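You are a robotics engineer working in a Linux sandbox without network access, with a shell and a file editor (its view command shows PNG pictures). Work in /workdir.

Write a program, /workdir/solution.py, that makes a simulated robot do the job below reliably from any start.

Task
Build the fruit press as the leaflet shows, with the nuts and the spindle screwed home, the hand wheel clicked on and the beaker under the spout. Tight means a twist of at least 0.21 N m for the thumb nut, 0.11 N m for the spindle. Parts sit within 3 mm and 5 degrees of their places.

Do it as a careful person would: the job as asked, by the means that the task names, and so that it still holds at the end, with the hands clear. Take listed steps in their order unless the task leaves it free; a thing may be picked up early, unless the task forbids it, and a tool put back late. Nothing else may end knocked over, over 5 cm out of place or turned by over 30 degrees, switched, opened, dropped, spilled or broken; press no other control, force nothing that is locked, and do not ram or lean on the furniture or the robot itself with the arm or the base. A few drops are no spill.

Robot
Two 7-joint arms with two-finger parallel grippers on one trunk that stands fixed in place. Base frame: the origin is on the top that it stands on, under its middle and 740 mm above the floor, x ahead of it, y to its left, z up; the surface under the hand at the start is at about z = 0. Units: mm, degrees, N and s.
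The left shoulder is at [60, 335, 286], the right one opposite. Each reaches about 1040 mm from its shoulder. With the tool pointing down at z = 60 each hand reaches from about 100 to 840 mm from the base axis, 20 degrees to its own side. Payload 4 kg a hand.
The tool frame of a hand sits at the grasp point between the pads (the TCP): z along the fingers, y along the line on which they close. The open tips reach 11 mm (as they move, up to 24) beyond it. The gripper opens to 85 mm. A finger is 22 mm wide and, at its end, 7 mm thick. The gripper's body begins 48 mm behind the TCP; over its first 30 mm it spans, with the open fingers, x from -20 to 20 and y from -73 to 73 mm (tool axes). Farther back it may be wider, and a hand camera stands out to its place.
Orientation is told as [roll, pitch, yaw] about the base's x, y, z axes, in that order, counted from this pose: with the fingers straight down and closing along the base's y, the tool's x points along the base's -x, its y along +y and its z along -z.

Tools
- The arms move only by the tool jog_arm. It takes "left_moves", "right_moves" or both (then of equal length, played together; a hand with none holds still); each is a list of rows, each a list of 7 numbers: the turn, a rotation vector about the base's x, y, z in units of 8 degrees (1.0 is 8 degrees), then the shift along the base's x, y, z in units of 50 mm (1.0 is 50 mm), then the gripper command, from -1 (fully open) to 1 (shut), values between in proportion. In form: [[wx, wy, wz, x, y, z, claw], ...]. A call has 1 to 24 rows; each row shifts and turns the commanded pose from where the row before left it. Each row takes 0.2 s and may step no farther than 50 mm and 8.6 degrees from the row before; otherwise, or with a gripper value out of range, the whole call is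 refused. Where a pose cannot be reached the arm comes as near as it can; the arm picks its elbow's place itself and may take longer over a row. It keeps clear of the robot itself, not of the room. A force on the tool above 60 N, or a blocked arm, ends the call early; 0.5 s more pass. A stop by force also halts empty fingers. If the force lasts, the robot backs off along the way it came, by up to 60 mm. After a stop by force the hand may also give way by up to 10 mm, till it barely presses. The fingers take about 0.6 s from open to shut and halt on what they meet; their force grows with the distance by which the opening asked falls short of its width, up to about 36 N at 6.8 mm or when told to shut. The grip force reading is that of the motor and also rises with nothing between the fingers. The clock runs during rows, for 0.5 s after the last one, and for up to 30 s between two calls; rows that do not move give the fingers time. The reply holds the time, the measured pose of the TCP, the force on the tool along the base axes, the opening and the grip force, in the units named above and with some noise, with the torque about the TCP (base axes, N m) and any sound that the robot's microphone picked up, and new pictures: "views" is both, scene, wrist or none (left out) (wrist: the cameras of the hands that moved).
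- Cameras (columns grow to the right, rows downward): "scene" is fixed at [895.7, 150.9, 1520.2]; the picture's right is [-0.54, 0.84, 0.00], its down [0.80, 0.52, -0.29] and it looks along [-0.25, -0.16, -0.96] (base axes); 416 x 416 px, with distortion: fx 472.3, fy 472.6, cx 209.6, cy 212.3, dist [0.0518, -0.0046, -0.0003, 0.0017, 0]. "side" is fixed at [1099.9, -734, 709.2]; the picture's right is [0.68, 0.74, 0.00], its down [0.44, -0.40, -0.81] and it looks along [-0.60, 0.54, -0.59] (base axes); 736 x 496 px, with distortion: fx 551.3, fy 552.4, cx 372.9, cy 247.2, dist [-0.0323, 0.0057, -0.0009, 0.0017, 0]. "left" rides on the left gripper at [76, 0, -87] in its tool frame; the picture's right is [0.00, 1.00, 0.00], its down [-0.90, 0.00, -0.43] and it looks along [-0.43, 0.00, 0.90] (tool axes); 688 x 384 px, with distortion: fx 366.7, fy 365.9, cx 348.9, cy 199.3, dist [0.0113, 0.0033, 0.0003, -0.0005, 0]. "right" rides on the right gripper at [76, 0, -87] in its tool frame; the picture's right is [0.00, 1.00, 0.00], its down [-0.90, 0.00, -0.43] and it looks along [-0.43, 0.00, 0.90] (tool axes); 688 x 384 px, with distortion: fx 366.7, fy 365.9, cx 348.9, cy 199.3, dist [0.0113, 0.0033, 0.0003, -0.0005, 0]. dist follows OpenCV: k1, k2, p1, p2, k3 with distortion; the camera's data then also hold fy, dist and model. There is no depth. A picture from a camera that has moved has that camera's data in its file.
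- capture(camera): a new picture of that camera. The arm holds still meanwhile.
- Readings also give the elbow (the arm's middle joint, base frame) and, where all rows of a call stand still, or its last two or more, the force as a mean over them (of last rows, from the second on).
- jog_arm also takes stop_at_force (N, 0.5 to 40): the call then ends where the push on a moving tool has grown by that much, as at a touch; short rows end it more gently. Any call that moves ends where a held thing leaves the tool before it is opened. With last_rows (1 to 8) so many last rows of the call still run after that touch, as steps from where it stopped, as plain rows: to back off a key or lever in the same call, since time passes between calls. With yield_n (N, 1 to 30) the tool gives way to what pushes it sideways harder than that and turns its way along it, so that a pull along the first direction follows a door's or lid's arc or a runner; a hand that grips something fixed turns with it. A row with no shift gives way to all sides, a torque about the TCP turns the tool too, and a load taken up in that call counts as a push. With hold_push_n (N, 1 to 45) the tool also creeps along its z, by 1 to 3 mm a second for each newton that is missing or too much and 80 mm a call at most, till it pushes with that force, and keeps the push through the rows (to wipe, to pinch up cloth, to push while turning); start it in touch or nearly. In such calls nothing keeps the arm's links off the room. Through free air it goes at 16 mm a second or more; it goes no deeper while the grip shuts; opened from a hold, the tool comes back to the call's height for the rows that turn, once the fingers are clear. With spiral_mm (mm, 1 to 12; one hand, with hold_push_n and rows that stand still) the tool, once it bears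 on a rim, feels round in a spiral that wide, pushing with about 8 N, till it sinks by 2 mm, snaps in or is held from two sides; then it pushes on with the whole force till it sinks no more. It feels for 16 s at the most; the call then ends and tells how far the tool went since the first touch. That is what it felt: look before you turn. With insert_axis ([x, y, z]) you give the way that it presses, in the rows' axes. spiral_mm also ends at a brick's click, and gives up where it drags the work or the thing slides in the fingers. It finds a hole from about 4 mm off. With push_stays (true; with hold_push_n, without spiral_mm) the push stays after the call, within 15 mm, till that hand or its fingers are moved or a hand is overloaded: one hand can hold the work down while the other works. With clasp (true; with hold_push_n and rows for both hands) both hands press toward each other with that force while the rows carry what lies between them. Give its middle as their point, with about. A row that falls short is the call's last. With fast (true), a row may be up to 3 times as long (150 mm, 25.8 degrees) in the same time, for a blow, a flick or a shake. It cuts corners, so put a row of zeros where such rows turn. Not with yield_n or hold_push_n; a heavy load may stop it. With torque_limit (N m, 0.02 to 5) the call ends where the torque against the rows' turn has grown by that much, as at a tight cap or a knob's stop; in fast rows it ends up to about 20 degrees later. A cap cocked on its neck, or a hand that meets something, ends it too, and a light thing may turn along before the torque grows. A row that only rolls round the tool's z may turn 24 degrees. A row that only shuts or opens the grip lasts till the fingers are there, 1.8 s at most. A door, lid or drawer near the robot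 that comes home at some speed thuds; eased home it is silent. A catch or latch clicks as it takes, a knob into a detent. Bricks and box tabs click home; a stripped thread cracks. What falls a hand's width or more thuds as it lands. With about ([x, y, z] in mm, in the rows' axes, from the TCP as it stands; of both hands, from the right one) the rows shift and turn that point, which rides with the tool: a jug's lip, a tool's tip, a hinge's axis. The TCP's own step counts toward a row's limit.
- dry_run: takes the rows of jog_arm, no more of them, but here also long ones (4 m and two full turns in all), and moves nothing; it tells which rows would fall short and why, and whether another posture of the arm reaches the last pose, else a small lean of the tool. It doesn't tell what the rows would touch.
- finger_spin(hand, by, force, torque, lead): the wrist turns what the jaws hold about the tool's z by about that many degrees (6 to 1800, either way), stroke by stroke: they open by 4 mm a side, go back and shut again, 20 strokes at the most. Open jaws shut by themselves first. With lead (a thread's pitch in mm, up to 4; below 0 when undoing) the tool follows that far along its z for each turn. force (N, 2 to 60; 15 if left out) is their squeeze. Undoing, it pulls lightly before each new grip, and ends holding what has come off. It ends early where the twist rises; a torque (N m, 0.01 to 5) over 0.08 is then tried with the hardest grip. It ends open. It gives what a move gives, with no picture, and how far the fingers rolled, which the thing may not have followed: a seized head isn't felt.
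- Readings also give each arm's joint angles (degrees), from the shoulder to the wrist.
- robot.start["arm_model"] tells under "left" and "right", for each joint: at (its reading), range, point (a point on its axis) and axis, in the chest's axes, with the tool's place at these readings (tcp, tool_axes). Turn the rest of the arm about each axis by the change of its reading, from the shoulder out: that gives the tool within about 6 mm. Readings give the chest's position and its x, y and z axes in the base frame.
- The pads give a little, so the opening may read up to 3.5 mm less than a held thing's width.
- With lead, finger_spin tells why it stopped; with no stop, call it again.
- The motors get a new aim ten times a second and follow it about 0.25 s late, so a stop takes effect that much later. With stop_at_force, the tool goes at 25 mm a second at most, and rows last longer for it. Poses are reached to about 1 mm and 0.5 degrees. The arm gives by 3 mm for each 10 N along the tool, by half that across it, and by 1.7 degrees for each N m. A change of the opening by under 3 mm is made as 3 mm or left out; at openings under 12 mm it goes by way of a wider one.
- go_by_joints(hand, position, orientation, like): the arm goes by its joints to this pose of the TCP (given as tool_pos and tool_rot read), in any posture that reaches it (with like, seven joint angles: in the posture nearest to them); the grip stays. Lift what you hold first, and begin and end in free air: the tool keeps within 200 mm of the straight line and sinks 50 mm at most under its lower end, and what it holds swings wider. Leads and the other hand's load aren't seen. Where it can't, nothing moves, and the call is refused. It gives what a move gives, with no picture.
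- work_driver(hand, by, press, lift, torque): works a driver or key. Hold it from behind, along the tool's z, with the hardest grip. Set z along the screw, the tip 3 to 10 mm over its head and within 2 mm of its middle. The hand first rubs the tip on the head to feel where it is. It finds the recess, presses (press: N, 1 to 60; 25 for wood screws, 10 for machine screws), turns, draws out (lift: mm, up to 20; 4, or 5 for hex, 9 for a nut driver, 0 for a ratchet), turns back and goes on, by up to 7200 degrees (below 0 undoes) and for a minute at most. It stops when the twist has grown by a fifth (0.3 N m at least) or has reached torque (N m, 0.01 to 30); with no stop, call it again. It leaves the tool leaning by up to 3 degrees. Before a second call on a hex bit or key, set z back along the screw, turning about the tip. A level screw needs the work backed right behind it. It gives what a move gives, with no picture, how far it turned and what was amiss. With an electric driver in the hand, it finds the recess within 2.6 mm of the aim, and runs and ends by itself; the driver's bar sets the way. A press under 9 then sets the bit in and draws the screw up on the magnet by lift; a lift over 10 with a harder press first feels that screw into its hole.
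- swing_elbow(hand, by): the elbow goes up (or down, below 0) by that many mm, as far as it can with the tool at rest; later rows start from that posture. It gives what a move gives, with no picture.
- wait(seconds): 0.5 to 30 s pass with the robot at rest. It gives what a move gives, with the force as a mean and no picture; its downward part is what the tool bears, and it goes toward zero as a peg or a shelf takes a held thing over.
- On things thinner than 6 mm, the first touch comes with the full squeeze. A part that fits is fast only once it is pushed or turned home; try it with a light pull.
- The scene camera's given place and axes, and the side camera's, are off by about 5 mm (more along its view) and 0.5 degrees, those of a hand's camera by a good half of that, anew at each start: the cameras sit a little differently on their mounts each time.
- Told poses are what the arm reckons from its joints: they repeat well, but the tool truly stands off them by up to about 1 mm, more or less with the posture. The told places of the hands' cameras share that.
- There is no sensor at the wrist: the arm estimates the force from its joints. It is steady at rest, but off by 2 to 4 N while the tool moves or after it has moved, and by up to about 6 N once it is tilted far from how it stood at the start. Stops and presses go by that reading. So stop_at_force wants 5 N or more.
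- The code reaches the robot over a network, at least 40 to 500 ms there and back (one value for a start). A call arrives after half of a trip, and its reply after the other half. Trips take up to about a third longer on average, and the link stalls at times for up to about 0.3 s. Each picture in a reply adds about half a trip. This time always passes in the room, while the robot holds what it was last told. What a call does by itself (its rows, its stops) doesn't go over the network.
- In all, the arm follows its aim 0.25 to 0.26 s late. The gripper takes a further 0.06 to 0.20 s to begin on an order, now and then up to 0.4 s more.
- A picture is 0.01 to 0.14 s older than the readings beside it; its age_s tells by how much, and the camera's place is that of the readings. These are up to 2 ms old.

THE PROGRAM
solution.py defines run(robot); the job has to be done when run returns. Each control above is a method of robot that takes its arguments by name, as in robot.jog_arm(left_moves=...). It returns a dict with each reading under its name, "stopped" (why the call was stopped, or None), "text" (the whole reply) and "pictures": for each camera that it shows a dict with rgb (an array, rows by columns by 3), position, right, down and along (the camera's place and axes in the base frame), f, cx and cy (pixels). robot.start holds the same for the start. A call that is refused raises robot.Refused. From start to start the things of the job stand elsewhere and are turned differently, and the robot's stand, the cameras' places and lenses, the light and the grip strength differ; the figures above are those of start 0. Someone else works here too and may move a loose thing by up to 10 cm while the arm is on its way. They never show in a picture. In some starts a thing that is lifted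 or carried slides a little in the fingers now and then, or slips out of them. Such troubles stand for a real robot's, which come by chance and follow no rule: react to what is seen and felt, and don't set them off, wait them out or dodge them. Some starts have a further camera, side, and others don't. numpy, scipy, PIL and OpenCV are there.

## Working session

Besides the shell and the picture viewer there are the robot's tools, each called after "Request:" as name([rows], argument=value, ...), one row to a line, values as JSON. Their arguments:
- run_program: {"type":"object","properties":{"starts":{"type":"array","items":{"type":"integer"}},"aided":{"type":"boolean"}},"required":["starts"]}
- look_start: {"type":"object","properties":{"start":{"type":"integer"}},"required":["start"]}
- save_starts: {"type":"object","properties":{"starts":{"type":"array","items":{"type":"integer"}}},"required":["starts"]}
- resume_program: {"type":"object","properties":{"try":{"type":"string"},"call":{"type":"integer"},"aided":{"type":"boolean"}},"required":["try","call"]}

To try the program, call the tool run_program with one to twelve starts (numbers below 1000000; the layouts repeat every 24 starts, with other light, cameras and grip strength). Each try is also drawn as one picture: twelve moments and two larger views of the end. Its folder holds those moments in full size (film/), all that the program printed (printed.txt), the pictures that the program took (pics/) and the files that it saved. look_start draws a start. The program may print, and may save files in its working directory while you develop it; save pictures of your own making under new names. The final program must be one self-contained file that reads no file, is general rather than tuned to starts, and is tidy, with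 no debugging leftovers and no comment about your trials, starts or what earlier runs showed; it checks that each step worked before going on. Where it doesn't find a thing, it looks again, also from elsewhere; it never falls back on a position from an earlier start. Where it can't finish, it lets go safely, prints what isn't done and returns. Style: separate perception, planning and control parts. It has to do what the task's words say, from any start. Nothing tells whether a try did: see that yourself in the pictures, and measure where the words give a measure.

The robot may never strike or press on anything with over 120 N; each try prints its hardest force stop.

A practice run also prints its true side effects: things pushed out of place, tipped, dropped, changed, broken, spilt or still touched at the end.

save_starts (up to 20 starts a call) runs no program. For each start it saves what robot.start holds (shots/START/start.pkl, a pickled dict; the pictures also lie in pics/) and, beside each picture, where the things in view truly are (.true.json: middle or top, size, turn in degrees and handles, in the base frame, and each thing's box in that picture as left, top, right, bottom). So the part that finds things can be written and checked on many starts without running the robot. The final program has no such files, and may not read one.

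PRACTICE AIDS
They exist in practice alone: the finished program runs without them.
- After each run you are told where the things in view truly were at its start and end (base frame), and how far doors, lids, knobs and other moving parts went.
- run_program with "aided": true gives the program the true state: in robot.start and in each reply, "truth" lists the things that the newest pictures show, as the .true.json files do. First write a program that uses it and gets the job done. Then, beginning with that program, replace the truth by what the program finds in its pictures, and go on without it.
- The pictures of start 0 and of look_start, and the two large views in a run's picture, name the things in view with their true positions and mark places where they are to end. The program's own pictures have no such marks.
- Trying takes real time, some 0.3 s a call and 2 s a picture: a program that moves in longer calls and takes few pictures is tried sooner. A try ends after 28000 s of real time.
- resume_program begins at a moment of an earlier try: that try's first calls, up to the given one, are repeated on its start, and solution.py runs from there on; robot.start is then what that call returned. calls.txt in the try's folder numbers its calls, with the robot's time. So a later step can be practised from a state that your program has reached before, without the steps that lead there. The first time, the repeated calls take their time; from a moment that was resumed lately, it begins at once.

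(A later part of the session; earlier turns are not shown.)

```bash
cd /workdir/dev; sed -n 1,400p src/30_perception.py
```

```text
# ======================================================================================
# Perception: things are found by their colours and then placed exactly by their edges.
# ======================================================================================

class View:
    """A picture, freed of distortion, and the pose of its camera (x right, y down, z along)."""

    def __init__(self, picture, mount=None, hand=None):
        self.lens = np.array([[picture["f"], 0, picture["cx"]],
                              [0, picture.get("fy", picture["f"]), picture["cy"]], [0, 0, 1.0]])
        rgb = np.asarray(picture["rgb"], np.float32)
        size = rgb.shape[1], rgb.shape[0]
        distortion = np.array(picture.get("dist", np.zeros(5)), float)
        maps = cv2.initUndistortRectifyMap(self.lens, distortion, None, self.lens, size, cv2.CV_32FC1)
        self.rgb = cv2.remap(rgb, *maps, cv2.INTER_CUBIC, borderMode=cv2.BORDER_REPLICATE).clip(0, 255)
        axes = np.array([picture["right"], picture["down"], picture["along"]], float).T
        self.told = shift(*picture["position"])
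        self.told[:3, :3] = Rotation.from_matrix(axes).as_matrix()
        self.pose = self.told if mount is None else self.told @ mount
        self.doubt = 2.0 if mount is None else 0.0      # about the camera's height
        self.hand = hand

    def project(self, points):
        local = moved(inverse(self.pose), points)
        return (local / np.maximum(local[:, 2:], 1.0) @ self.lens.T)[:, :2]

    def rays(self, pixels):
        local = np.c_[pixels, np.ones(len(pixels))] @ inverse(self.lens).T
        return unit(local) @ self.pose[:3, :3].T

    def shows(self, points, border=3):
        pixels = self.project(points)
        ahead = (points - self.pose[:3, 3]) @ self.pose[:3, 2] > 20
        limit = np.array(self.rgb.shape[1::-1]) - 1 - border
        return ahead & (pixels >= border).all(1) & (pixels <= limit).all(1)

    def cast(self, things, pixels):
        """For each pixel: the distance to the first surface, its normal and its material."""
        origin, directions = self.pose[:3, 3], self.rays(pixels)
        depth = origin[2] / np.maximum(-directions[:, 2], 1e-3)
        normal = np.tile([0.0, 0.0, 1.0], (len(pixels), 1))
        material = np.full(len(pixels), "table", object)
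        for thing in list(things) + ([self.hand] if self.hand else []):
            eye, local = moved(inverse(thing.pose), origin), directions @ thing.pose[:3, :3]
            for solid in thing.shape.solids:
                toward = solid.middle - eye
                near = np.flatnonzero(toward @ toward - (local @ toward) ** 2 < solid.radius ** 2)
                if len(near) and solid.material != "camera":
                    distance, facing = solid.cast(eye, local[near])
                    first = distance < depth[near]
                    hit = near[first]
                    depth[hit], material[hit] = distance[first], solid.material
                    normal[hit] = facing[first] @ thing.pose[:3, :3].T
        return depth, normal, material


class Camera:
    """What has been learnt of a camera: how it sits on its mount, and how it tints its pictures."""

    TABLE_TINT = np.array([-0.09, 0.0, 0.02])       # red, green and blue over green, as logarithms

    def __init__(self):
        self.mount = None
        self.casts = []

    def view(self, picture, hand=None):
        """A picture with its colours set right, by the look of the table in it and in those before."""
        view = View(picture, self.mount, hand)
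        table = np.mgrid[250:750:8, -600:700:8, 0:1].reshape(3, -1).T
        columns, rows = view.project(table[view.shows(table)]).round().astype(int).T
        colours = view.rgb[rows, columns]
        tints = np.log(colours[(colours.max(1) < 245) & (colours.sum(1) > 150)] + 6)
        if len(tints) > 600:
            bluest = tints[np.argsort(tints[:, 0] - tints[:, 2])[:len(tints) // 2]]
            self.casts.append(np.median(bluest - bluest[:, 1:2], axis=0) - self.TABLE_TINT)
        if self.casts:
            view.rgb *= np.exp(-np.median(self.casts, axis=0))
        return view


# How red, warm, rich in colour, dark and unlike the bluish table each material looks.
LOOKS = {"table": (0, 0, 0, 0, 0), "hand": (0, 0, 0, 0, 0), "steel": (0, 0, 0, 0, 0.6),
         "black": (0, 0, 0, 0.4, 0.6), "red": (1, 0, 0, 0, 0.6), "enamel": (1, 0, 0, 0, 0.6),
         "pale": (0, 1, 0, 0, 0.6), "paper": (0, 1, 0, 0, 0.6),
         "wood": (0, 1, 1, 0, 0.6), "brass": (0, 1, 1, 0, 0.6)}


def looks_of(materials):
    return np.array([LOOKS[material] for material in materials], float).reshape(-1, 5)


def traits(rgb):
    """The looks of some colours."""
    red, green, blue = np.moveaxis(rgb + 6, -1, 0)
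    rosy, sunny = (red - green) / (red + green), (green - blue) / (green + blue)
    redness = ramp(rosy - 0.45 * sunny, 0.06, 0.22)
    warmth, richness = ramp(rosy + sunny, -0.03, 0.12), ramp(sunny, 0.12, 0.45)
    return np.stack([redness, warmth * (1 - redness), richness * (1 - redness),
                     -np.log(red + green + blue), ramp(rosy, -0.09, 0.07)], -1)


def sample(image, pixels):
    pixels = pixels.astype(np.float32)
    return cv2.remap(image, pixels[..., 0], pixels[..., 1], cv2.INTER_LINEAR,
                     borderMode=cv2.BORDER_REPLICATE)


class Outline:
    """The edges of some things that a view should show, and the picture's edges across them."""

    STEP = 0.5

    def __init__(self, view, things, others, reach):
        self.view = view
        self._choose(things, list(things) + list(others))
        self.offsets = np.arange(-reach, reach + 0.1, self.STEP)
        self.peaks = self.fine = np.zeros((0, len(self.offsets)))
        if len(self.points):
            self._measure(reach)

    def _choose(self, things, scene):
        view = self.view
        points = np.vstack([moved(t.pose, t.shape.edges[0]) for t in things])
        spans = np.vstack([t.shape.edges[1] @ t.pose[:3, :3].T * t.shape.edges[2][:, None] for t in things])
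        inside = view.shows(points)
        points, spans = points[inside], spans[inside]
        pixels = view.project(points)
        run = view.project(points + spans) - pixels
        across = unit(run) @ [[0, 1], [-1, 0]]
        (depth_a, normal_a, side_a), (depth_b, normal_b, side_b) = (
            view.cast(scene, pixels + offset * across) for offset in (-0.03, 0.03))
        visible = np.abs(np.minimum(depth_a, depth_b) - norm(points - view.pose[:3, 3], axis=1)) < 1.5
        sharp = (np.abs(depth_a - depth_b) > 4) | ((normal_a * normal_b).sum(1) < 0.8)
        keep = np.flatnonzero(visible & ((side_a != side_b) | sharp & (side_a != "enamel")))
        for offset in (-3, 3):
            keep = keep[view.cast(scene, pixels[keep] + offset * across[keep])[2] != "hand"]
        self.points, self.pixels, self.across = points[keep], pixels[keep], across[keep]
        self.contrast = looks_of(side_b[keep]) - looks_of(side_a[keep])
        self.weights = np.minimum(norm(run[keep], axis=1) / 3, 1.5)
        self.weights *= np.where(self.contrast.any(1), 1.0, 0.5)
        self.contrast[self.contrast[:, 1] == 0, 2] = 0      # in the shade, pale wood looks rich too

    def _measure(self, reach):
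        offsets = np.arange(-reach - 2, reach + 2.1, self.STEP)
        line = self.pixels[:, None] + offsets[:, None] * self.across[:, None]
        along = (self.across @ [[0, 1], [-1, 0]])[:, None]
        colours = np.mean([sample(self.view.rgb, line + side * along) for side in (-1, 0, 1)], axis=0)
        slope = norm(colours[:, 5:-1] - colours[:, 1:-5], axis=2)
        before, here, after = slope[:, :-2], slope[:, 1:-1], slope[:, 2:]
        change = traits(colours[:, 8:]) - traits(colours[:, :-8])
        size = (self.contrast ** 2).sum(1)[:, None]
        agreement = np.einsum("nsk,nk->ns", change, self.contrast) / np.maximum(size, 1)
        agreement = np.where(size > 0, np.interp(agreement, [-0.1, 0.0, 0.3], [0.0, 0.25, 1.0]), 1.0)
        glare = ramp(np.maximum(colours[:, 8:, 1], colours[:, :-8, 1]), 235, 250)
        agreement = np.maximum(agreement, 0.8 * glare)
        self.peaks = np.where((here >= before) & (here > after), ramp(here, 7, 35) * agreement, 0.0)
        bend = np.minimum(before - 2 * here + after, -1e-6)
        self.fine = self.offsets + self.STEP * np.clip((before - after) / (2 * bend), -0.5, 0.5)

    def rates(self, frame):
        """Pixels across each edge for each mm and degree that the things move in a frame."""
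        camera = self.view.pose
        local = moved(inverse(camera), self.points)
        flat = self.across * np.diag(self.view.lens)[:2] / local[:, 2:]
        pull = np.c_[flat, -(flat * local[:, :2]).sum(1) / local[:, 2]] @ camera[:3, :3].T
        twist = np.radians(np.cross(self.points - frame[:3, 3], pull))
        return np.c_[pull @ frame[:3, :3], twist @ frame[:3, :3]]

    def backing(self, blur):
        """How well the picture backs each edge at each offset."""
        backing = self.peaks.copy()
        for lag in range(1, int(2.5 * blur / self.STEP) + 1):
            faded = self.peaks * np.exp(-0.5 * (lag * self.STEP / blur) ** 2)
            backing[:, lag:] = np.maximum(backing[:, lag:], faded[:, :-lag])
            backing[:, :-lag] = np.maximum(backing[:, :-lag], faded[:, lag:])
        backing[:, [0, -1]] = 0
        return backing

    def score(self, backing, shifts):
        """The backing of all edges together, under each column of shifts."""
        columns = np.clip((shifts - self.offsets[0]) / self.STEP + 0.5, 0, len(self.offsets) - 1)
        return self.weights @ np.take_along_axis(backing, columns.astype(int), axis=1)

    def matches(self, shifts, blur):
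        """Where the picture's edge lies across each edge, and how far that is to be trusted."""
        backing = self.peaks * np.exp(-0.5 * ((self.fine - shifts[:, None]) / blur) ** 2)
        best = np.arange(len(backing)), backing.argmax(1)
        return self.fine[best], backing[best] * self.weights


@dataclass
class Fit:
    motion: np.ndarray      # takes the expected poses to the found ones
    support: float          # the share of the expected edges that the pictures show
    extent: float           # how much edge was to be seen

    @property
    def weight(self):
        """How much more edge speaks for the fit than against it."""
        return (self.support - 0.4) * self.extent


def fit(views, things, others, frame, spread):
    """Moves things together, about a frame and within a spread of its six freedoms, onto their edges."""
    spread = np.array(spread, float)
    chance = np.random.default_rng(0)
    found = np.zeros(6)
    for scale in (1.0, 0.35, 0.0, 0.0):
        motion = frame @ nudge(found) @ inverse(frame)
        placed = carried(motion, things)
        sway = scale * (spread[:3].max() + np.radians(spread[3:].max()) * things[0].shape.radius)
        outlines = []
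        for view in views:
            pixels_per_mm = view.lens[0, 0] / norm(placed[0].middle - view.pose[:3, 3])
            outlines.append(Outline(view, placed, others, int(min(4 + 2.5 * sway * pixels_per_mm, 40))))
        extent = sum(outline.weights.sum() for outline in outlines)
        if extent < 3:
            return Fit(np.eye(4), 0.0, extent)
        rates = [outline.rates(motion @ frame) * spread for outline in outlines]
        prior = found / np.maximum(spread, 1e-9)
        step = np.zeros(6)
        for width, blur in [(1.0, 1.6), (0.4, 1.1), (0.15, 0.8)] if scale else []:
            backings = [outline.backing(blur) for outline in outlines]
            scans = [np.outer(np.linspace(-2.5, 2.5, 101), freedom) for freedom in np.eye(6)[spread > 0]]
            for batch in [chance.normal(size=(1200, 6)) * width * 1.2] + scans:
                trials = step + scale * np.vstack([np.zeros(6), batch])
                merit = sum(outline.score(backing, rate @ trials.T)
                            for outline, backing, rate in zip(outlines, backings, rates)) / extent
                step = trials[np.argmax(merit - 0.005 * ((prior + trials) ** 2).sum(1))]
        for blur in (1.2, 1.0, 0.8, 0.8):
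            normal, pull, backed = np.eye(6), -prior, 0.0
            for outline, rate in zip(outlines, rates):
                offsets, trust = outline.matches(rate @ step, blur)
                normal = normal + rate.T @ (rate * trust[:, None])
                pull = pull + rate.T @ (offsets * trust)
                backed += trust.sum()
            step = np.linalg.solve(normal, pull)
        found = found + step * spread
    return Fit(frame @ nudge(found) @ inverse(frame), backed / extent, extent)


def colour_of(material):
    """The trait that tells a material from the table, or None."""
    return next((trait for trait in (0, 1, 3) if LOOKS[material][trait]), None)


class Evidence:
    """What a view shows outside the known things: traits of colour, and edges by their direction."""

    DIRECTIONS = 8

    def __init__(self, view, known):
        self.view = view
        height, width = view.rgb.shape[:2]
        grid = np.stack(np.meshgrid(np.arange(2, width, 4), np.arange(2, height, 4)), -1)
        free = (view.cast(known, grid.reshape(-1, 2))[2] == "table").reshape(grid.shape[:2])
        free = cv2.resize(cv2.erode(free.astype(np.uint8), np.ones((2, 2))), (width, height))
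        smooth = cv2.GaussianBlur(view.rgb, (0, 0), 0.8)
        seen = traits(smooth)
        dark = seen[..., 3] - np.percentile(seen[..., 3], 30)
        seen[..., 3] = ramp(dark, 0.15, 0.9) * (1 - seen[..., [0, 2]].max(2))
        self.layers = [seen[..., trait] * free for trait in range(4)]
        right, down = (cv2.Sobel(smooth, -1, *order) / 8 for order in ((1, 0), (0, 1)))
        for angle in np.arange(self.DIRECTIONS) * np.pi / self.DIRECTIONS:
            x, y = unit(view.pose[:2, :2].T @ [np.cos(angle), np.sin(angle)]).astype(np.float32)
            slope = norm(x * right + y * down, axis=2) - norm(y * right - x * down, axis=2)
            self.layers.append(cv2.dilate(ramp(slope, 4, 20), np.ones((2, 2))) * free)

    def plan(self, layer, height, origin, cell, size):
        """A layer as a map of the level plane at some height."""
        plane = np.array([[cell, 0, origin[0]], [0, cell, origin[1]], [0, 0, height], [0, 0, 1]])
        camera = self.view.lens @ inverse(self.view.pose)[:3]
        return cv2.warpPerspective(self.layers[layer].astype(np.float32), camera @ plane, size,
                                   flags=cv2.INTER_LINEAR | cv2.WARP_INVERSE_MAP)


def colour_probes(things, chance):
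    """The trait of the things' main colour, points on them that have it, and points beside them."""
    trait = colour_of(things[0].shape.solids[0].material)
    skin = np.vstack([thing.skin for thing in things])
    cover = [moved(thing.pose, solid.skin(4.0)) for thing in things for solid in thing.shape.solids
             if colour_of(solid.material) != trait]
    if cover and trait is not None:
        cover = np.vstack(cover)
        gap, nearest = cKDTree(cover[:, :2]).query(skin[:, :2])
        skin = skin[(gap > 3) | (cover[nearest, 2] < skin[:, 2] - 5)]
    angles = chance.uniform(0, 2 * np.pi, len(skin))
    beside = skin + 9 * np.c_[np.cos(angles), np.sin(angles), np.zeros(len(skin))]
    beside = beside[cKDTree(skin[:, :2]).query(beside[:, :2])[0] > 5]
    return trait, chance.choice(skin, 80), chance.choice(beside, 40)


def edge_probes(things, chance):
    """Points on the edges that the things show from above, and the bearings across them."""
    above = View({"rgb": np.zeros((400, 400, 3)), "position": [*things[0].middle[:2], 3000], "f": 3000,
                  "cx": 200, "cy": 200, "right": [1, 0, 0], "down": [0, -1, 0], "along": [0, 0, -1]})
    outline = Outline(above, things, [], 1)
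    chosen = chance.choice(len(outline.points), 100, p=outline.weights / outline.weights.sum())
    return outline.points[chosen], -bearing(outline.across[chosen].T)


def sweep(evidence, things, area, period, count):
    """The likeliest motions that shift and turn some things together within an area (x0, x1, y0, y1)."""
    cell = 2.5
    chance = np.random.default_rng(0)
    middle = things[0].middle[:2]
    trait, inside, beside = colour_probes(things, chance)
    edges, bearings = edge_probes(things, chance)
    points = np.vstack([inside, beside, edges]) - [*middle, 0]
    share = 0.0 if trait is None else 0.4
    weights = np.r_[np.full(len(inside), share / len(inside)), np.full(len(beside), -0.8 * share / len(beside)),
                    np.full(len(edges), (1 - share) / len(edges))].astype(np.float32)
    heights = np.round(points[:, 2] / 3) * 3
    radius = norm(points[:, :2], axis=1).max()
    pad = int(radius / cell) + 2
    columns, rows = int((area[1] - area[0]) / cell), int((area[3] - area[2]) / cell)

    @lru_cache(maxsize=None)
    def plan(layer, height):
        origin = area[0] - pad * cell, area[2] - pad * cell
        return evidence.plan(layer, height, origin, cell, (columns + 2 * pad, rows + 2 * pad))

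    best, best_angle = np.zeros((rows, columns), np.float32), np.zeros((rows, columns))
    for angle in np.arange(0, period, np.degrees(6 / radius)) if period else [0]:
        total = np.zeros_like(best)
        corners = np.round(spun(points[:, :2], angle) / cell).astype(int) + pad
        directions = np.round((bearings + angle) / 180 * evidence.DIRECTIONS) % evidence.DIRECTIONS
        layers = np.r_[np.full(len(inside) + len(beside), trait or 0), 4 + directions].astype(int)
        for (column, row), layer, height, weight in zip(corners, layers, heights, weights):
            total += weight * plan(layer, height)[row:row + rows, column:column + columns]
        best_angle[total > best] = angle
        best = np.maximum(best, total)
    places = []
    while len(places) < count and best.max() > 0.15:
        row, column = np.unravel_index(best.argmax(), best.shape)
        place = shift(area[0] + column * cell, area[2] + row * cell) @ turn(z=best_angle[row, column])
        places.append((float(best[row, column]), place @ shift(*-middle)))
        cv2.circle(best, (int(column), int(row)), int(max(15, radius / 4) / cell), 0, -1)
    return places


def centre_frame(thing):
    return shift(*thing.middle) @ turn(z=heading(thing.pose))


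def slide_fit(view, things, others, sway, period):
    """Fits things that stand on the table, within a few times `sway` of where they are thought to be."""
    spin = min(np.degrees(2 * sway / things[0].shape.radius), 9) if period else 0
    found = fit([view], things, others, centre_frame(things[0]), (sway, sway, view.doubt, 0, 0, spin))
    found.motion[2, 3] = 0
    return found


def search(views, things, known, area, period):
    """The best match of things that stand together somewhere in an area: its merit and the motion there."""
    best = 0.0, None
    for view in views:
        for score, motion in sweep(Evidence(view, known), things, area, period, 3):
            if score < best[0] - 0.3:
                break
            found = slide_fit(view, carried(motion, things), known, 4, period)
            merit = (score + found.support) / 2
            if merit > best[0]:
                best = merit, found.motion @ motion
    return best


TINTS = 48, 48, 24


def tint_of(colours):
    """The cell of each colour in a table of hues and brightnesses."""
    red, green, blue = np.moveaxis(colours + 8, -1, 0)
    shares = (ramp((red - green) / (red + green), -0.2, 0.6), ramp((green - blue) / (green + blue), -0.25, 0.8),
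              ramp(np.log(red + green + blue), 3.5, 6.7))
    return np.ravel_multi_index([(share * (size - 1)).round().astype(int) for share, size in zip(shares, TINTS)], TINTS)


def colours_of(view, thing, others):
    """The colours in which a view shows a thing."""
    points = thing.skin[view.shows(thing.skin)]
    pixels = view.project(points)
    depth, normal, _ = view.cast([thing] + others, pixels)
    seen = (np.abs(depth - norm(points - view.pose[:3, 3], axis=1)) < 1) & ((normal * view.rays(pixels)).sum(1) < -0.3)
    return view.rgb[pixels[seen, 1].round().astype(int), pixels[seen, 0].round().astype(int)]


def palette_of(colours):
    """How common each tint is on a thing of some colours, in any shade and gloss."""
    chance = np.random.default_rng(0)
    colours = chance.choice(colours, 30000)
    shade, gloss = np.exp(chance.normal(-0.15, 0.35, (len(colours), 1))), chance.exponential(11, (len(colours), 1))
    counts = np.bincount(tint_of(np.minimum(colours * shade + gloss, 255)), minlength=np.prod(TINTS))
    return gaussian_filter(counts.reshape(TINTS) / len(colours), (0.8, 0.8, 1.3), mode="nearest").ravel() + 2e-6


class Clues:
    """How much each pixel of a view, at half its size, looks like a stray part and unlike what should be there."""

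    def __init__(self, view, palette, known):
```

```bash
cd /workdir/dev; sed -n 400,770p src/30_perception.py
```

```text
    def __init__(self, view, palette, known):
        self.view = view
        self.colours = cv2.GaussianBlur(view.rgb, (0, 0), 0.7)[::2, ::2]
        size = self.colours.shape[:2]
        depth, _, material = view.cast(known, 2 * np.indices(size).reshape(2, -1).T[:, ::-1])
        self.depth, material = depth.reshape(size), material.reshape(size)
        self.table = self._table_top(material == "table")
        material[(material == "table") & ~self.table] = "floor"
        tints, self.odds = tint_of(self.colours), np.zeros(size)
        for name in set(material.ravel()):
            here = material == name
            self.odds[here] = np.log(palette[tints[here]] / palette_of(self.colours[here])[tints[here]])
        self.odds = np.clip(self.odds / 1.5, -1.2, 1)

    def _table_top(self, free):
        """The table is the one large, light and convex thing."""
        light = self.colours[..., 2]
        top = cv2.erode((free & (light > 0.55 * np.percentile(light[free], 85))).astype(np.uint8), np.ones((5, 5)))
        _, labels, stats, _ = cv2.connectedComponentsWithStats(top)
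        large = (top > 0) & (stats[labels, cv2.CC_STAT_AREA] > 0.1 * top.sum())
        outline = np.argwhere(large | ~free & (self.depth > 200))[:, ::-1]
        return cv2.dilate(cv2.fillConvexPoly(0 * top, cv2.convexHull(outline), 1), np.ones((5, 5))) > 0

    def at(self, points, layer):
        """A layer's values where the view shows some points, and whether it does show them."""
        local = moved(inverse(self.view.pose), points)
        pixels = (local / np.maximum(local[..., 2:], 1.0) @ self.view.lens[1::-1].T / 2 + 0.5).astype(int)
        index = np.ravel_multi_index(np.moveaxis(pixels, -1, 0), layer.shape, mode="clip")
        shown = ((pixels > 0) & (pixels < layer.shape)).all(-1)
        shown &= norm(local, axis=-1) < self.depth.ravel()[index] + 4
        return layer.ravel()[index] * shown, shown


def scattered(merits, places, crowd):
    """The indices of some places, best first, with at most a crowd of them from any one patch of the table."""
    patches, order = Counter(), []
    for index in np.argsort(-merits)[:20000]:
        patch = tuple(places[index, :2] // 70)
        patches[patch] += 1
        if patches[patch] <= crowd:
            order.append(index)
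    return order


class Volume:
    """The space round a place in which a stray part is sought."""

    CELL, SIZE = 4.0, (150, 150, 72)

    def __init__(self, clues, known, place):
        self.clues = clues
        self.origin = np.r_[place[:2] - self.CELL * np.array(self.SIZE[:2]) / 2, -8]
        self.cells = self.origin + self.CELL * np.indices(self.SIZE).reshape(3, -1).T
        feet = self.cells[::self.SIZE[2]] * [1, 1, 0]
        votes = sum(2 * on_top.astype(int) - shown for on_top, shown in (clue.at(feet, clue.table) for clue in clues))
        self.room = self.cells[:, 2] + 100 * np.repeat(votes < 0, self.SIZE[2])
        for thing in known:
            corners = moved(thing.pose, thing.shape.corners)
            near = ((self.cells > corners.min(0) - 12) & (self.cells < corners.max(0) + 12)).all(1)
            self.room[near] = np.minimum(self.room[near], thing.distance(self.cells[near]))
        self.likeness = np.mean([clue.at(self.cells, clue.odds)[0] for clue in clues], axis=0)

    def index(self, points):
        cells = ((points - self.origin) / self.CELL).round().astype(int)
        return np.ravel_multi_index(np.moveaxis(cells, -1, 0), self.SIZE, mode="clip")

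    def unrest(self, points):
        """How badly each set of points sinks into what is known, or floats above it."""
        room = self.room[self.index(points)]
        return 0.3 * np.maximum(-room - 1.5, 0).mean(-1) + 0.02 * np.maximum(room.min(-1) - 3, 0)

    def merit(self, points, normals):
        """How well each set of surface points covers the pixels that look like the part."""
        merit = -self.unrest(points)
        for clue in self.clues:
            facing = np.einsum("nki,ni->nk", normals, unit(clue.view.pose[:3, 3] - points[:, 0]))
            merit += 4 * (np.maximum(facing, 0) * clue.at(points, clue.odds)[0]).mean(1) / len(self.clues)
        return merit

    def poses(self, shape, count, rest=None):
        """The likeliest poses of a shape, lying anyhow or in one way on the table, each with its merit."""
        chance = np.random.default_rng(0)
        skin = chance.choice(shape.skin, 150)
        normals, skin = shape.normals(skin), skin - shape.middle
        free = rest is None
        tries, kept, rounds = (100000, 300, 250) if free else (10000, 40, 80)

        def turned(rotations, vectors):
            return vectors @ rotations.as_matrix().transpose(0, 2, 1)

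        def merit(rotations, places):
            return self.merit(turned(rotations, skin) + places[:, None], turned(rotations, normals))

        def spins(angles):
            return Rotation.from_rotvec(angles * [0, 0, 1])

        weights = np.maximum(self.likeness - 0.1, 1e-3) ** 2 * (self.room > 0) * (self.room < 40)
        rotations = (Rotation.random(tries, chance) if free else
                     spins(chance.uniform(0, 2 * np.pi, (tries, 1))) * Rotation.from_matrix(rest[:3, :3]))
        places = (chance.choice(self.cells, tries, p=weights / weights.sum())
                  - rotations.apply(chance.choice(skin, tries)))
        if not free:
            places[:, 2] = moved(rest, shape.middle)[2]
        points = turned(rotations, skin[:30]) + places[:, None]
        best = scattered(self.likeness[self.index(points)].mean(1) - self.unrest(points), places, kept // 4)[:kept]
        rotations, places = rotations[best], places[best]
        merits, levers = merit(rotations, places), (shape.size.sum() - shape.size) / 2.5
        for stride in np.geomspace(6, 0.7, rounds):
            twists, shifts = chance.normal(size=(2, *places.shape)) * stride
            trial = (rotations * Rotation.from_rotvec(twists / levers) if free else spins(twists / shape.radius) * rotations,
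                     places + shifts * [0.5, 0.5, 0.5 * free])
            gained = merit(*trial)
            better = gained > merits
            merits[better], places[better] = gained[better], trial[1][better]
            rotations = Rotation.from_quat(np.where(better[:, None], trial[0].as_quat(), rotations.as_quat()))
        poses = []
        for index in scattered(merits, places, kept // 8):
            pose = shift(*places[index]) @ turn(*rotations[index].as_rotvec(degrees=True)) @ shift(*-shape.middle)
            if len(poses) < count and all(shape.unlike(pose, other) > 3.5 for _, other in poses):
                poses.append((merits[index], pose))
        return poses


def free_fit(views, part, known, reach):
    """Fits a part in all its freedoms, within a few times `reach` of where it is thought to be."""
    sways = np.minimum(np.degrees(2.5 * reach / (part.shape.size.sum() - part.shape.size)), 3 * reach)
    sways[2] *= bool(KINDS[part.name].period)
    return fit(views, [part], known, part.pose @ shift(*part.shape.middle), (reach, reach, reach, *sways))


def hunt(views, part, colours, known, place, guesses):
    """The likeliest pose of a part that may lie anyhow round a place, with a merit that is positive if it is there."""
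    shape, palette = part.shape, palette_of(colours)
    volume = Volume([Clues(view, palette, known) for view in views], known, place)
    chance_support, need = (0.25, 12) if shape.solids[0].material == "steel" else (0.36, min(0.6 * shape.radius, 35))

    def fitted(pose, reach):
        found = free_fit(views, part.at(pose), known, reach)
        pose = found.motion @ pose
        skin = moved(pose, shape.skin)
        taken = any(np.mean(other.distance(skin) < 2) > 0.4 for other in known if other.shape is shape)
        return (found.support * (not taken) - volume.unrest(skin) - chance_support) * found.extent - need, pose

    poses = volume.poses(shape, 10)
    for tilt in KINDS[part.name].tilts:
        poses += volume.poses(shape, 3, shape.lying(tilt))
    top = max(merit for merit, _ in poses)
    starts = [pose for merit, pose in poses if merit >= min(0.3 * top, top)] + guesses
    _, pose = max((fitted(pose, 3) for pose in starts), key=lambda pair: pair[0])
    middle = shift(*moved(pose, shape.middle))
    starts = [shape.flipped(pose, axis) for axis in range(3)]
    starts += [middle @ turn(z=angle) @ inverse(middle) @ pose for angle in range(0, 360, 45 if shape.radius < 40 else 360)]
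    return max((fitted(pose, 2) for pose in starts), key=lambda pair: pair[0])


def calibrate(views, thing, others):
    """How a hand's camera really sits on its mount, and the pose of the thing that the views show."""
    mount, pose = np.eye(4), thing.pose
    for spread in ((6, 6, 4, 0.4, 0.4, 2), (1, 1, 1, 0.3, 0.3, 0.5)):
        placed = thing.at(pose)
        frame = centre_frame(placed)
        sightings = []
        for view in views:
            view.pose = view.told @ mount
            found = fit([view], [placed], others, frame, spread)
            if found.support > 0.4:
                sightings.append((view.told, inverse(view.pose) @ found.motion @ frame))
        if len(sightings) < 3:
            return None

        def placing(values):
            return frame @ nudge([values[6], values[7], 0, 0, 0, values[8]])

        def misfit(values):
            errors = [values[:6] / [3, 3, 3, 0.3, 0.3, 0.3], values[6:] / 20]
            for told, seen in sightings:
                offset, rotation = step_between(placing(values), told @ nudge(values[:6]) @ seen)
                errors += [offset / [0.35, 0.35, 0.7], rotation / [0.25, 0.25, 0.15]]
            return np.concatenate(errors)

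        values = least_squares(misfit, np.zeros(9), loss="soft_l1", f_scale=2.0).x
        mount, pose = nudge(values[:6]), placing(values) @ inverse(frame) @ pose
    for view in views:
        view.pose = view.told @ mount
    return mount, pose


class Scene:
    """What is known of the things on the table."""

    ON_TABLE = "base", "rack", "beam", "black hoop", "brass hoop", "plunger", "block", "beaker", "wheel", "nut", "nut"

    def __init__(self):
        self.things = [Thing(name, KINDS[name].shape, np.eye(4), lost=True) for name in self.ON_TABLE]
        self.things += [Thing(seat.name, KINDS[seat.name].shape, seat.pose, self.named(host), seat.hover)
                        for host, seats in HOLDERS.items() for seat in seats]
        self.base = self.named("base")
        self.fixtures = []
        self.colours = defaultdict(list)    # in which each kind of part has lately been seen
        self.ground = []                    # points at which things have stood, and so of the table

    def named(self, name):
        return next(thing for thing in self.things if thing.name == name)

    def lost_standing(self):
        """The lost things that can stand on the table by themselves."""
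        return [thing for thing in self.things if thing.lost and thing.name in self.ON_TABLE]

    def known(self, *without):
        return [thing for thing in self.things + self.fixtures
                if not thing.lost and not (thing.host and thing.host.lost) and thing not in without]

    def group(self, thing):
        """A thing and all that stands in it."""
        return [thing] + [rider for rider in self.things if rider.host is thing]

    def parts(self, *without):
        return [thing for thing in self.known(*self.fixtures, *without) if KINDS[thing.name].grasps]

    def open_steps(self):
        done = [thing.built for thing in self.things]
        return [seat for seat in STEPS if seat not in done]

    def holder_seats(self, part):
        return [(self.named(name), seat) for name, seats in HOLDERS.items() for seat in seats if seat.name == part.name]

    def touches_press(self, part):
        return any(thing.distance(part.skin).min() < 6 for thing in self.group(self.base) if thing is not part)

    def missing(self):
        """A lost thing that has not been looked for yet, or one without which the next step cannot be done."""
        name = self.open_steps()[0].name
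        spares = [thing for thing in self.things if thing.name == name and not thing.built]
        needed = [self.base] + ([] if set(spares) & set(self.known()) else [part.host or part for part in spares])
        return next((thing for thing in self.things if thing.lost and not thing.sought),
                    next((thing for thing in needed if thing.lost), None))

    def lose(self, thing):
        thing.host, thing.lift, thing.built, thing.lost, thing.sought = None, 30.0, None, True, False

    def shove(self, thing, motion):
        for member in self.group(thing):
            member.pose = motion @ member.pose

    def period(self, thing):
        return 360 if thing.fallen else KINDS[thing.name].period

    def note_colours(self, view, things):
        for part in {thing.name: thing for thing in things if KINDS[thing.name].grasps}.values():
            colours = colours_of(view, part, self.known(part))
            if len(colours) > 10:
                self.colours[part.name] = self.colours[part.name][-7:] + [colours]

    def track(self, view, thing, sway):
        """Places a thing on the table anew if the view shows it about where it was. Returns whether it does."""
        group = self.group(thing)
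        slender = int(thing.shape.size[1] / thing.shape.size[0] / 3) * (not thing.fallen)
        starts = [thing.pose @ shift(y=35 * step) @ inverse(thing.pose) for step in range(-slender, slender + 1)]
        fits = [slide_fit(view, carried(start, group), self.known(*group), sway, self.period(thing))
                for start in starts]
        found, start = max(zip(fits, starts), key=lambda pair: pair[0].weight)
        if found.support < {"steel": 0.25, "enamel": 0.33}.get(thing.shape.solids[0].material, 0.42) or found.extent < 15:
            return False
        self.shove(thing, found.motion @ start)
        self.note_colours(view, [thing])
        return True

    def refine(self, view, part, frame, spread, need, swings=(0,)):
        """Places one part anew, which may have swung about a frame's y. Returns whether the view shows it."""
        starts = [frame @ turn(y=swing) @ inverse(frame) @ part.pose for swing in swings]
        fits = [fit([view], [part.at(start)], self.known(part), frame, spread) for start in starts]
        best = np.argmax([(found.support - (0.3 if swing else 0.2)) * found.extent for found, swing in zip(fits, swings)])
        if fits[best].support < need:
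            return False
        part.pose = fits[best].motion @ starts[best]
        self.note_colours(view, [part])
        return True

    def face(self, views, thing):
        """Gives a thing that looks much the same from both ends a half turn, if the views speak for it."""
        group = self.group(thing)
        half_turn = thing.pose @ turn(z=180) @ inverse(thing.pose)
        both = [[slide_fit(view, carried(start, group), self.known(*group), 4, 360) for view in views]
                for start in (np.eye(4), half_turn)]
        ahead, behind = (sum(found.weight for found in fits) for fits in both)
        if behind > ahead:
            self.shove(thing, max(both[1], key=lambda found: found.weight).motion @ half_turn)

    def find(self, views, thing):
        """Looks all over the table for a lost thing that stands on it."""
        x, y = self.base.middle[:2]
        area = (150, 900, -700, 700) if self.base.lost else (x - 540, x + 540, y - 540, y + 540)
        upright = inverse(thing.pose)
        merit, motion = search(views, carried(upright, self.group(thing)), self.known(), area, KINDS[thing.name].period)
        print("find", thing.name, round(merit, 2), None if motion is None else motion[:2, 3].round())
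        if merit > 0.5:
            self.shove(thing, motion @ upright)
            thing.lost = False
            if self.period(thing) == 360:
                self.face(views, thing)
            self.ground += list(moved(thing.pose, thing.shape.corners)[:, :2])
            for view in views * (thing is not self.base):
                self.note_colours(view, self.group(thing))

    def find_leaflet(self, views):
        """Looks for the leaflet, which stands somewhere behind the press."""
        x, y, _ = moved(self.base.pose, [-190, -200, 0])
        leaflet = Thing("leaflet", LEAFLET, turn(z=heading(self.base.pose) - 35))
        merit, motion = search(views, [leaflet], [self.base], (x - 350, x + 350, y - 350, y + 350), 70)
        print("find leaflet", round(merit, 2), None if motion is None else (inverse(self.base.pose) @ motion)[:2, 3].round())
        if merit > 0.45:
            self.fixtures = carried(motion, [leaflet])

    def track_leaflet(self, views):
        for leaflet in self.fixtures:
            found = fit(views, [leaflet], self.known(leaflet), centre_frame(leaflet), (8, 8, 0, 0, 0, 1))
            if found.support > 0.45 and found.extent > 100:
                leaflet.pose = found.motion @ leaflet.pose

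    def hunt(self, views, part, place):
        """Looks round a place for a lost thing; a part that has been seen before may lie anyhow."""
        if not self.colours[part.name]:
            self.find(views, part)
            return
        steps = [seat for seat in self.open_steps() if seat.name == part.name == self.open_steps()[0].name]
        seats = [(self.base, seat) for seat in steps] + self.holder_seats(part)
        guesses = [part.pose] + [host.pose @ seat.pose for host, seat in seats]
        guesses = [pose for pose in guesses if norm(pose[:2, 3] - place[:2]) < 120]
        merit, pose = hunt(views, part, np.vstack(self.colours[part.name]), self.known(), place, guesses)
        print("hunt", part.name, round(merit), part.at(pose).middle.round(), round(part.at(pose).tilt))
        if merit < 0:
            return
        kind = KINDS[part.name]
        part.pose, part.lost = part.shape.flipped(pose, 0) if kind.reversible and pose[2, 2] < 0 else pose, False
        if 0 in kind.tilts and abs(part.pose[2, 3]) < 3.5 and np.radians(part.tilt) * part.shape.radius < 3:
            part.pose = centre_frame(part) @ shift(z=-part.middle[2])
        for seat in steps:
            home = self.base.pose @ seat.pose
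            home = shift(z=np.clip(part.pose[2, 3] - home[2, 3], 0, seat.thread)) @ home
            if part.shape.unlike(part.pose, home) < 2.5:
                part.pose, part.host, part.lift = home, self.base, seat.hover
                part.built = None if seat.thread or seat.clicks else seat

    def check(self, views, *but):
        """Takes all things for lost that the views should show where they were, and do not. Returns them."""
        gone = []
        for thing in self.known(*self.fixtures, *but):
            group = self.group(thing)
            showing = [view for view in views if Outline(view, group, self.known(*group), 1).weights.sum() > 15
                       and view.shows(moved(thing.pose, thing.shape.corners)).all()]
            showing.sort(key=lambda view: norm(view.pose[:3, 3] - thing.middle))
            if showing and not thing.host and not any(self.track(view, thing, 4) for view in showing):
                self.lose(thing)
                gone.append(thing)
        return gone

    def check_staves(self, views, *but):
        """Takes the staves for lost that no longer stand in their slots, unless a hoop holds them. Returns them."""
        gone = []
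        for stave in self.known(*but):
            if stave.name == "stave" and stave.host and not self.named("black hoop").built:
                found = free_fit(views, stave, self.known(stave), 1)
                if found.extent > 80 and (found.support < 0.42 or STAVE.unlike(found.motion @ stave.pose, stave.pose) > 5):
                    self.lose(stave)
                    gone.append(stave)
        return gone
```

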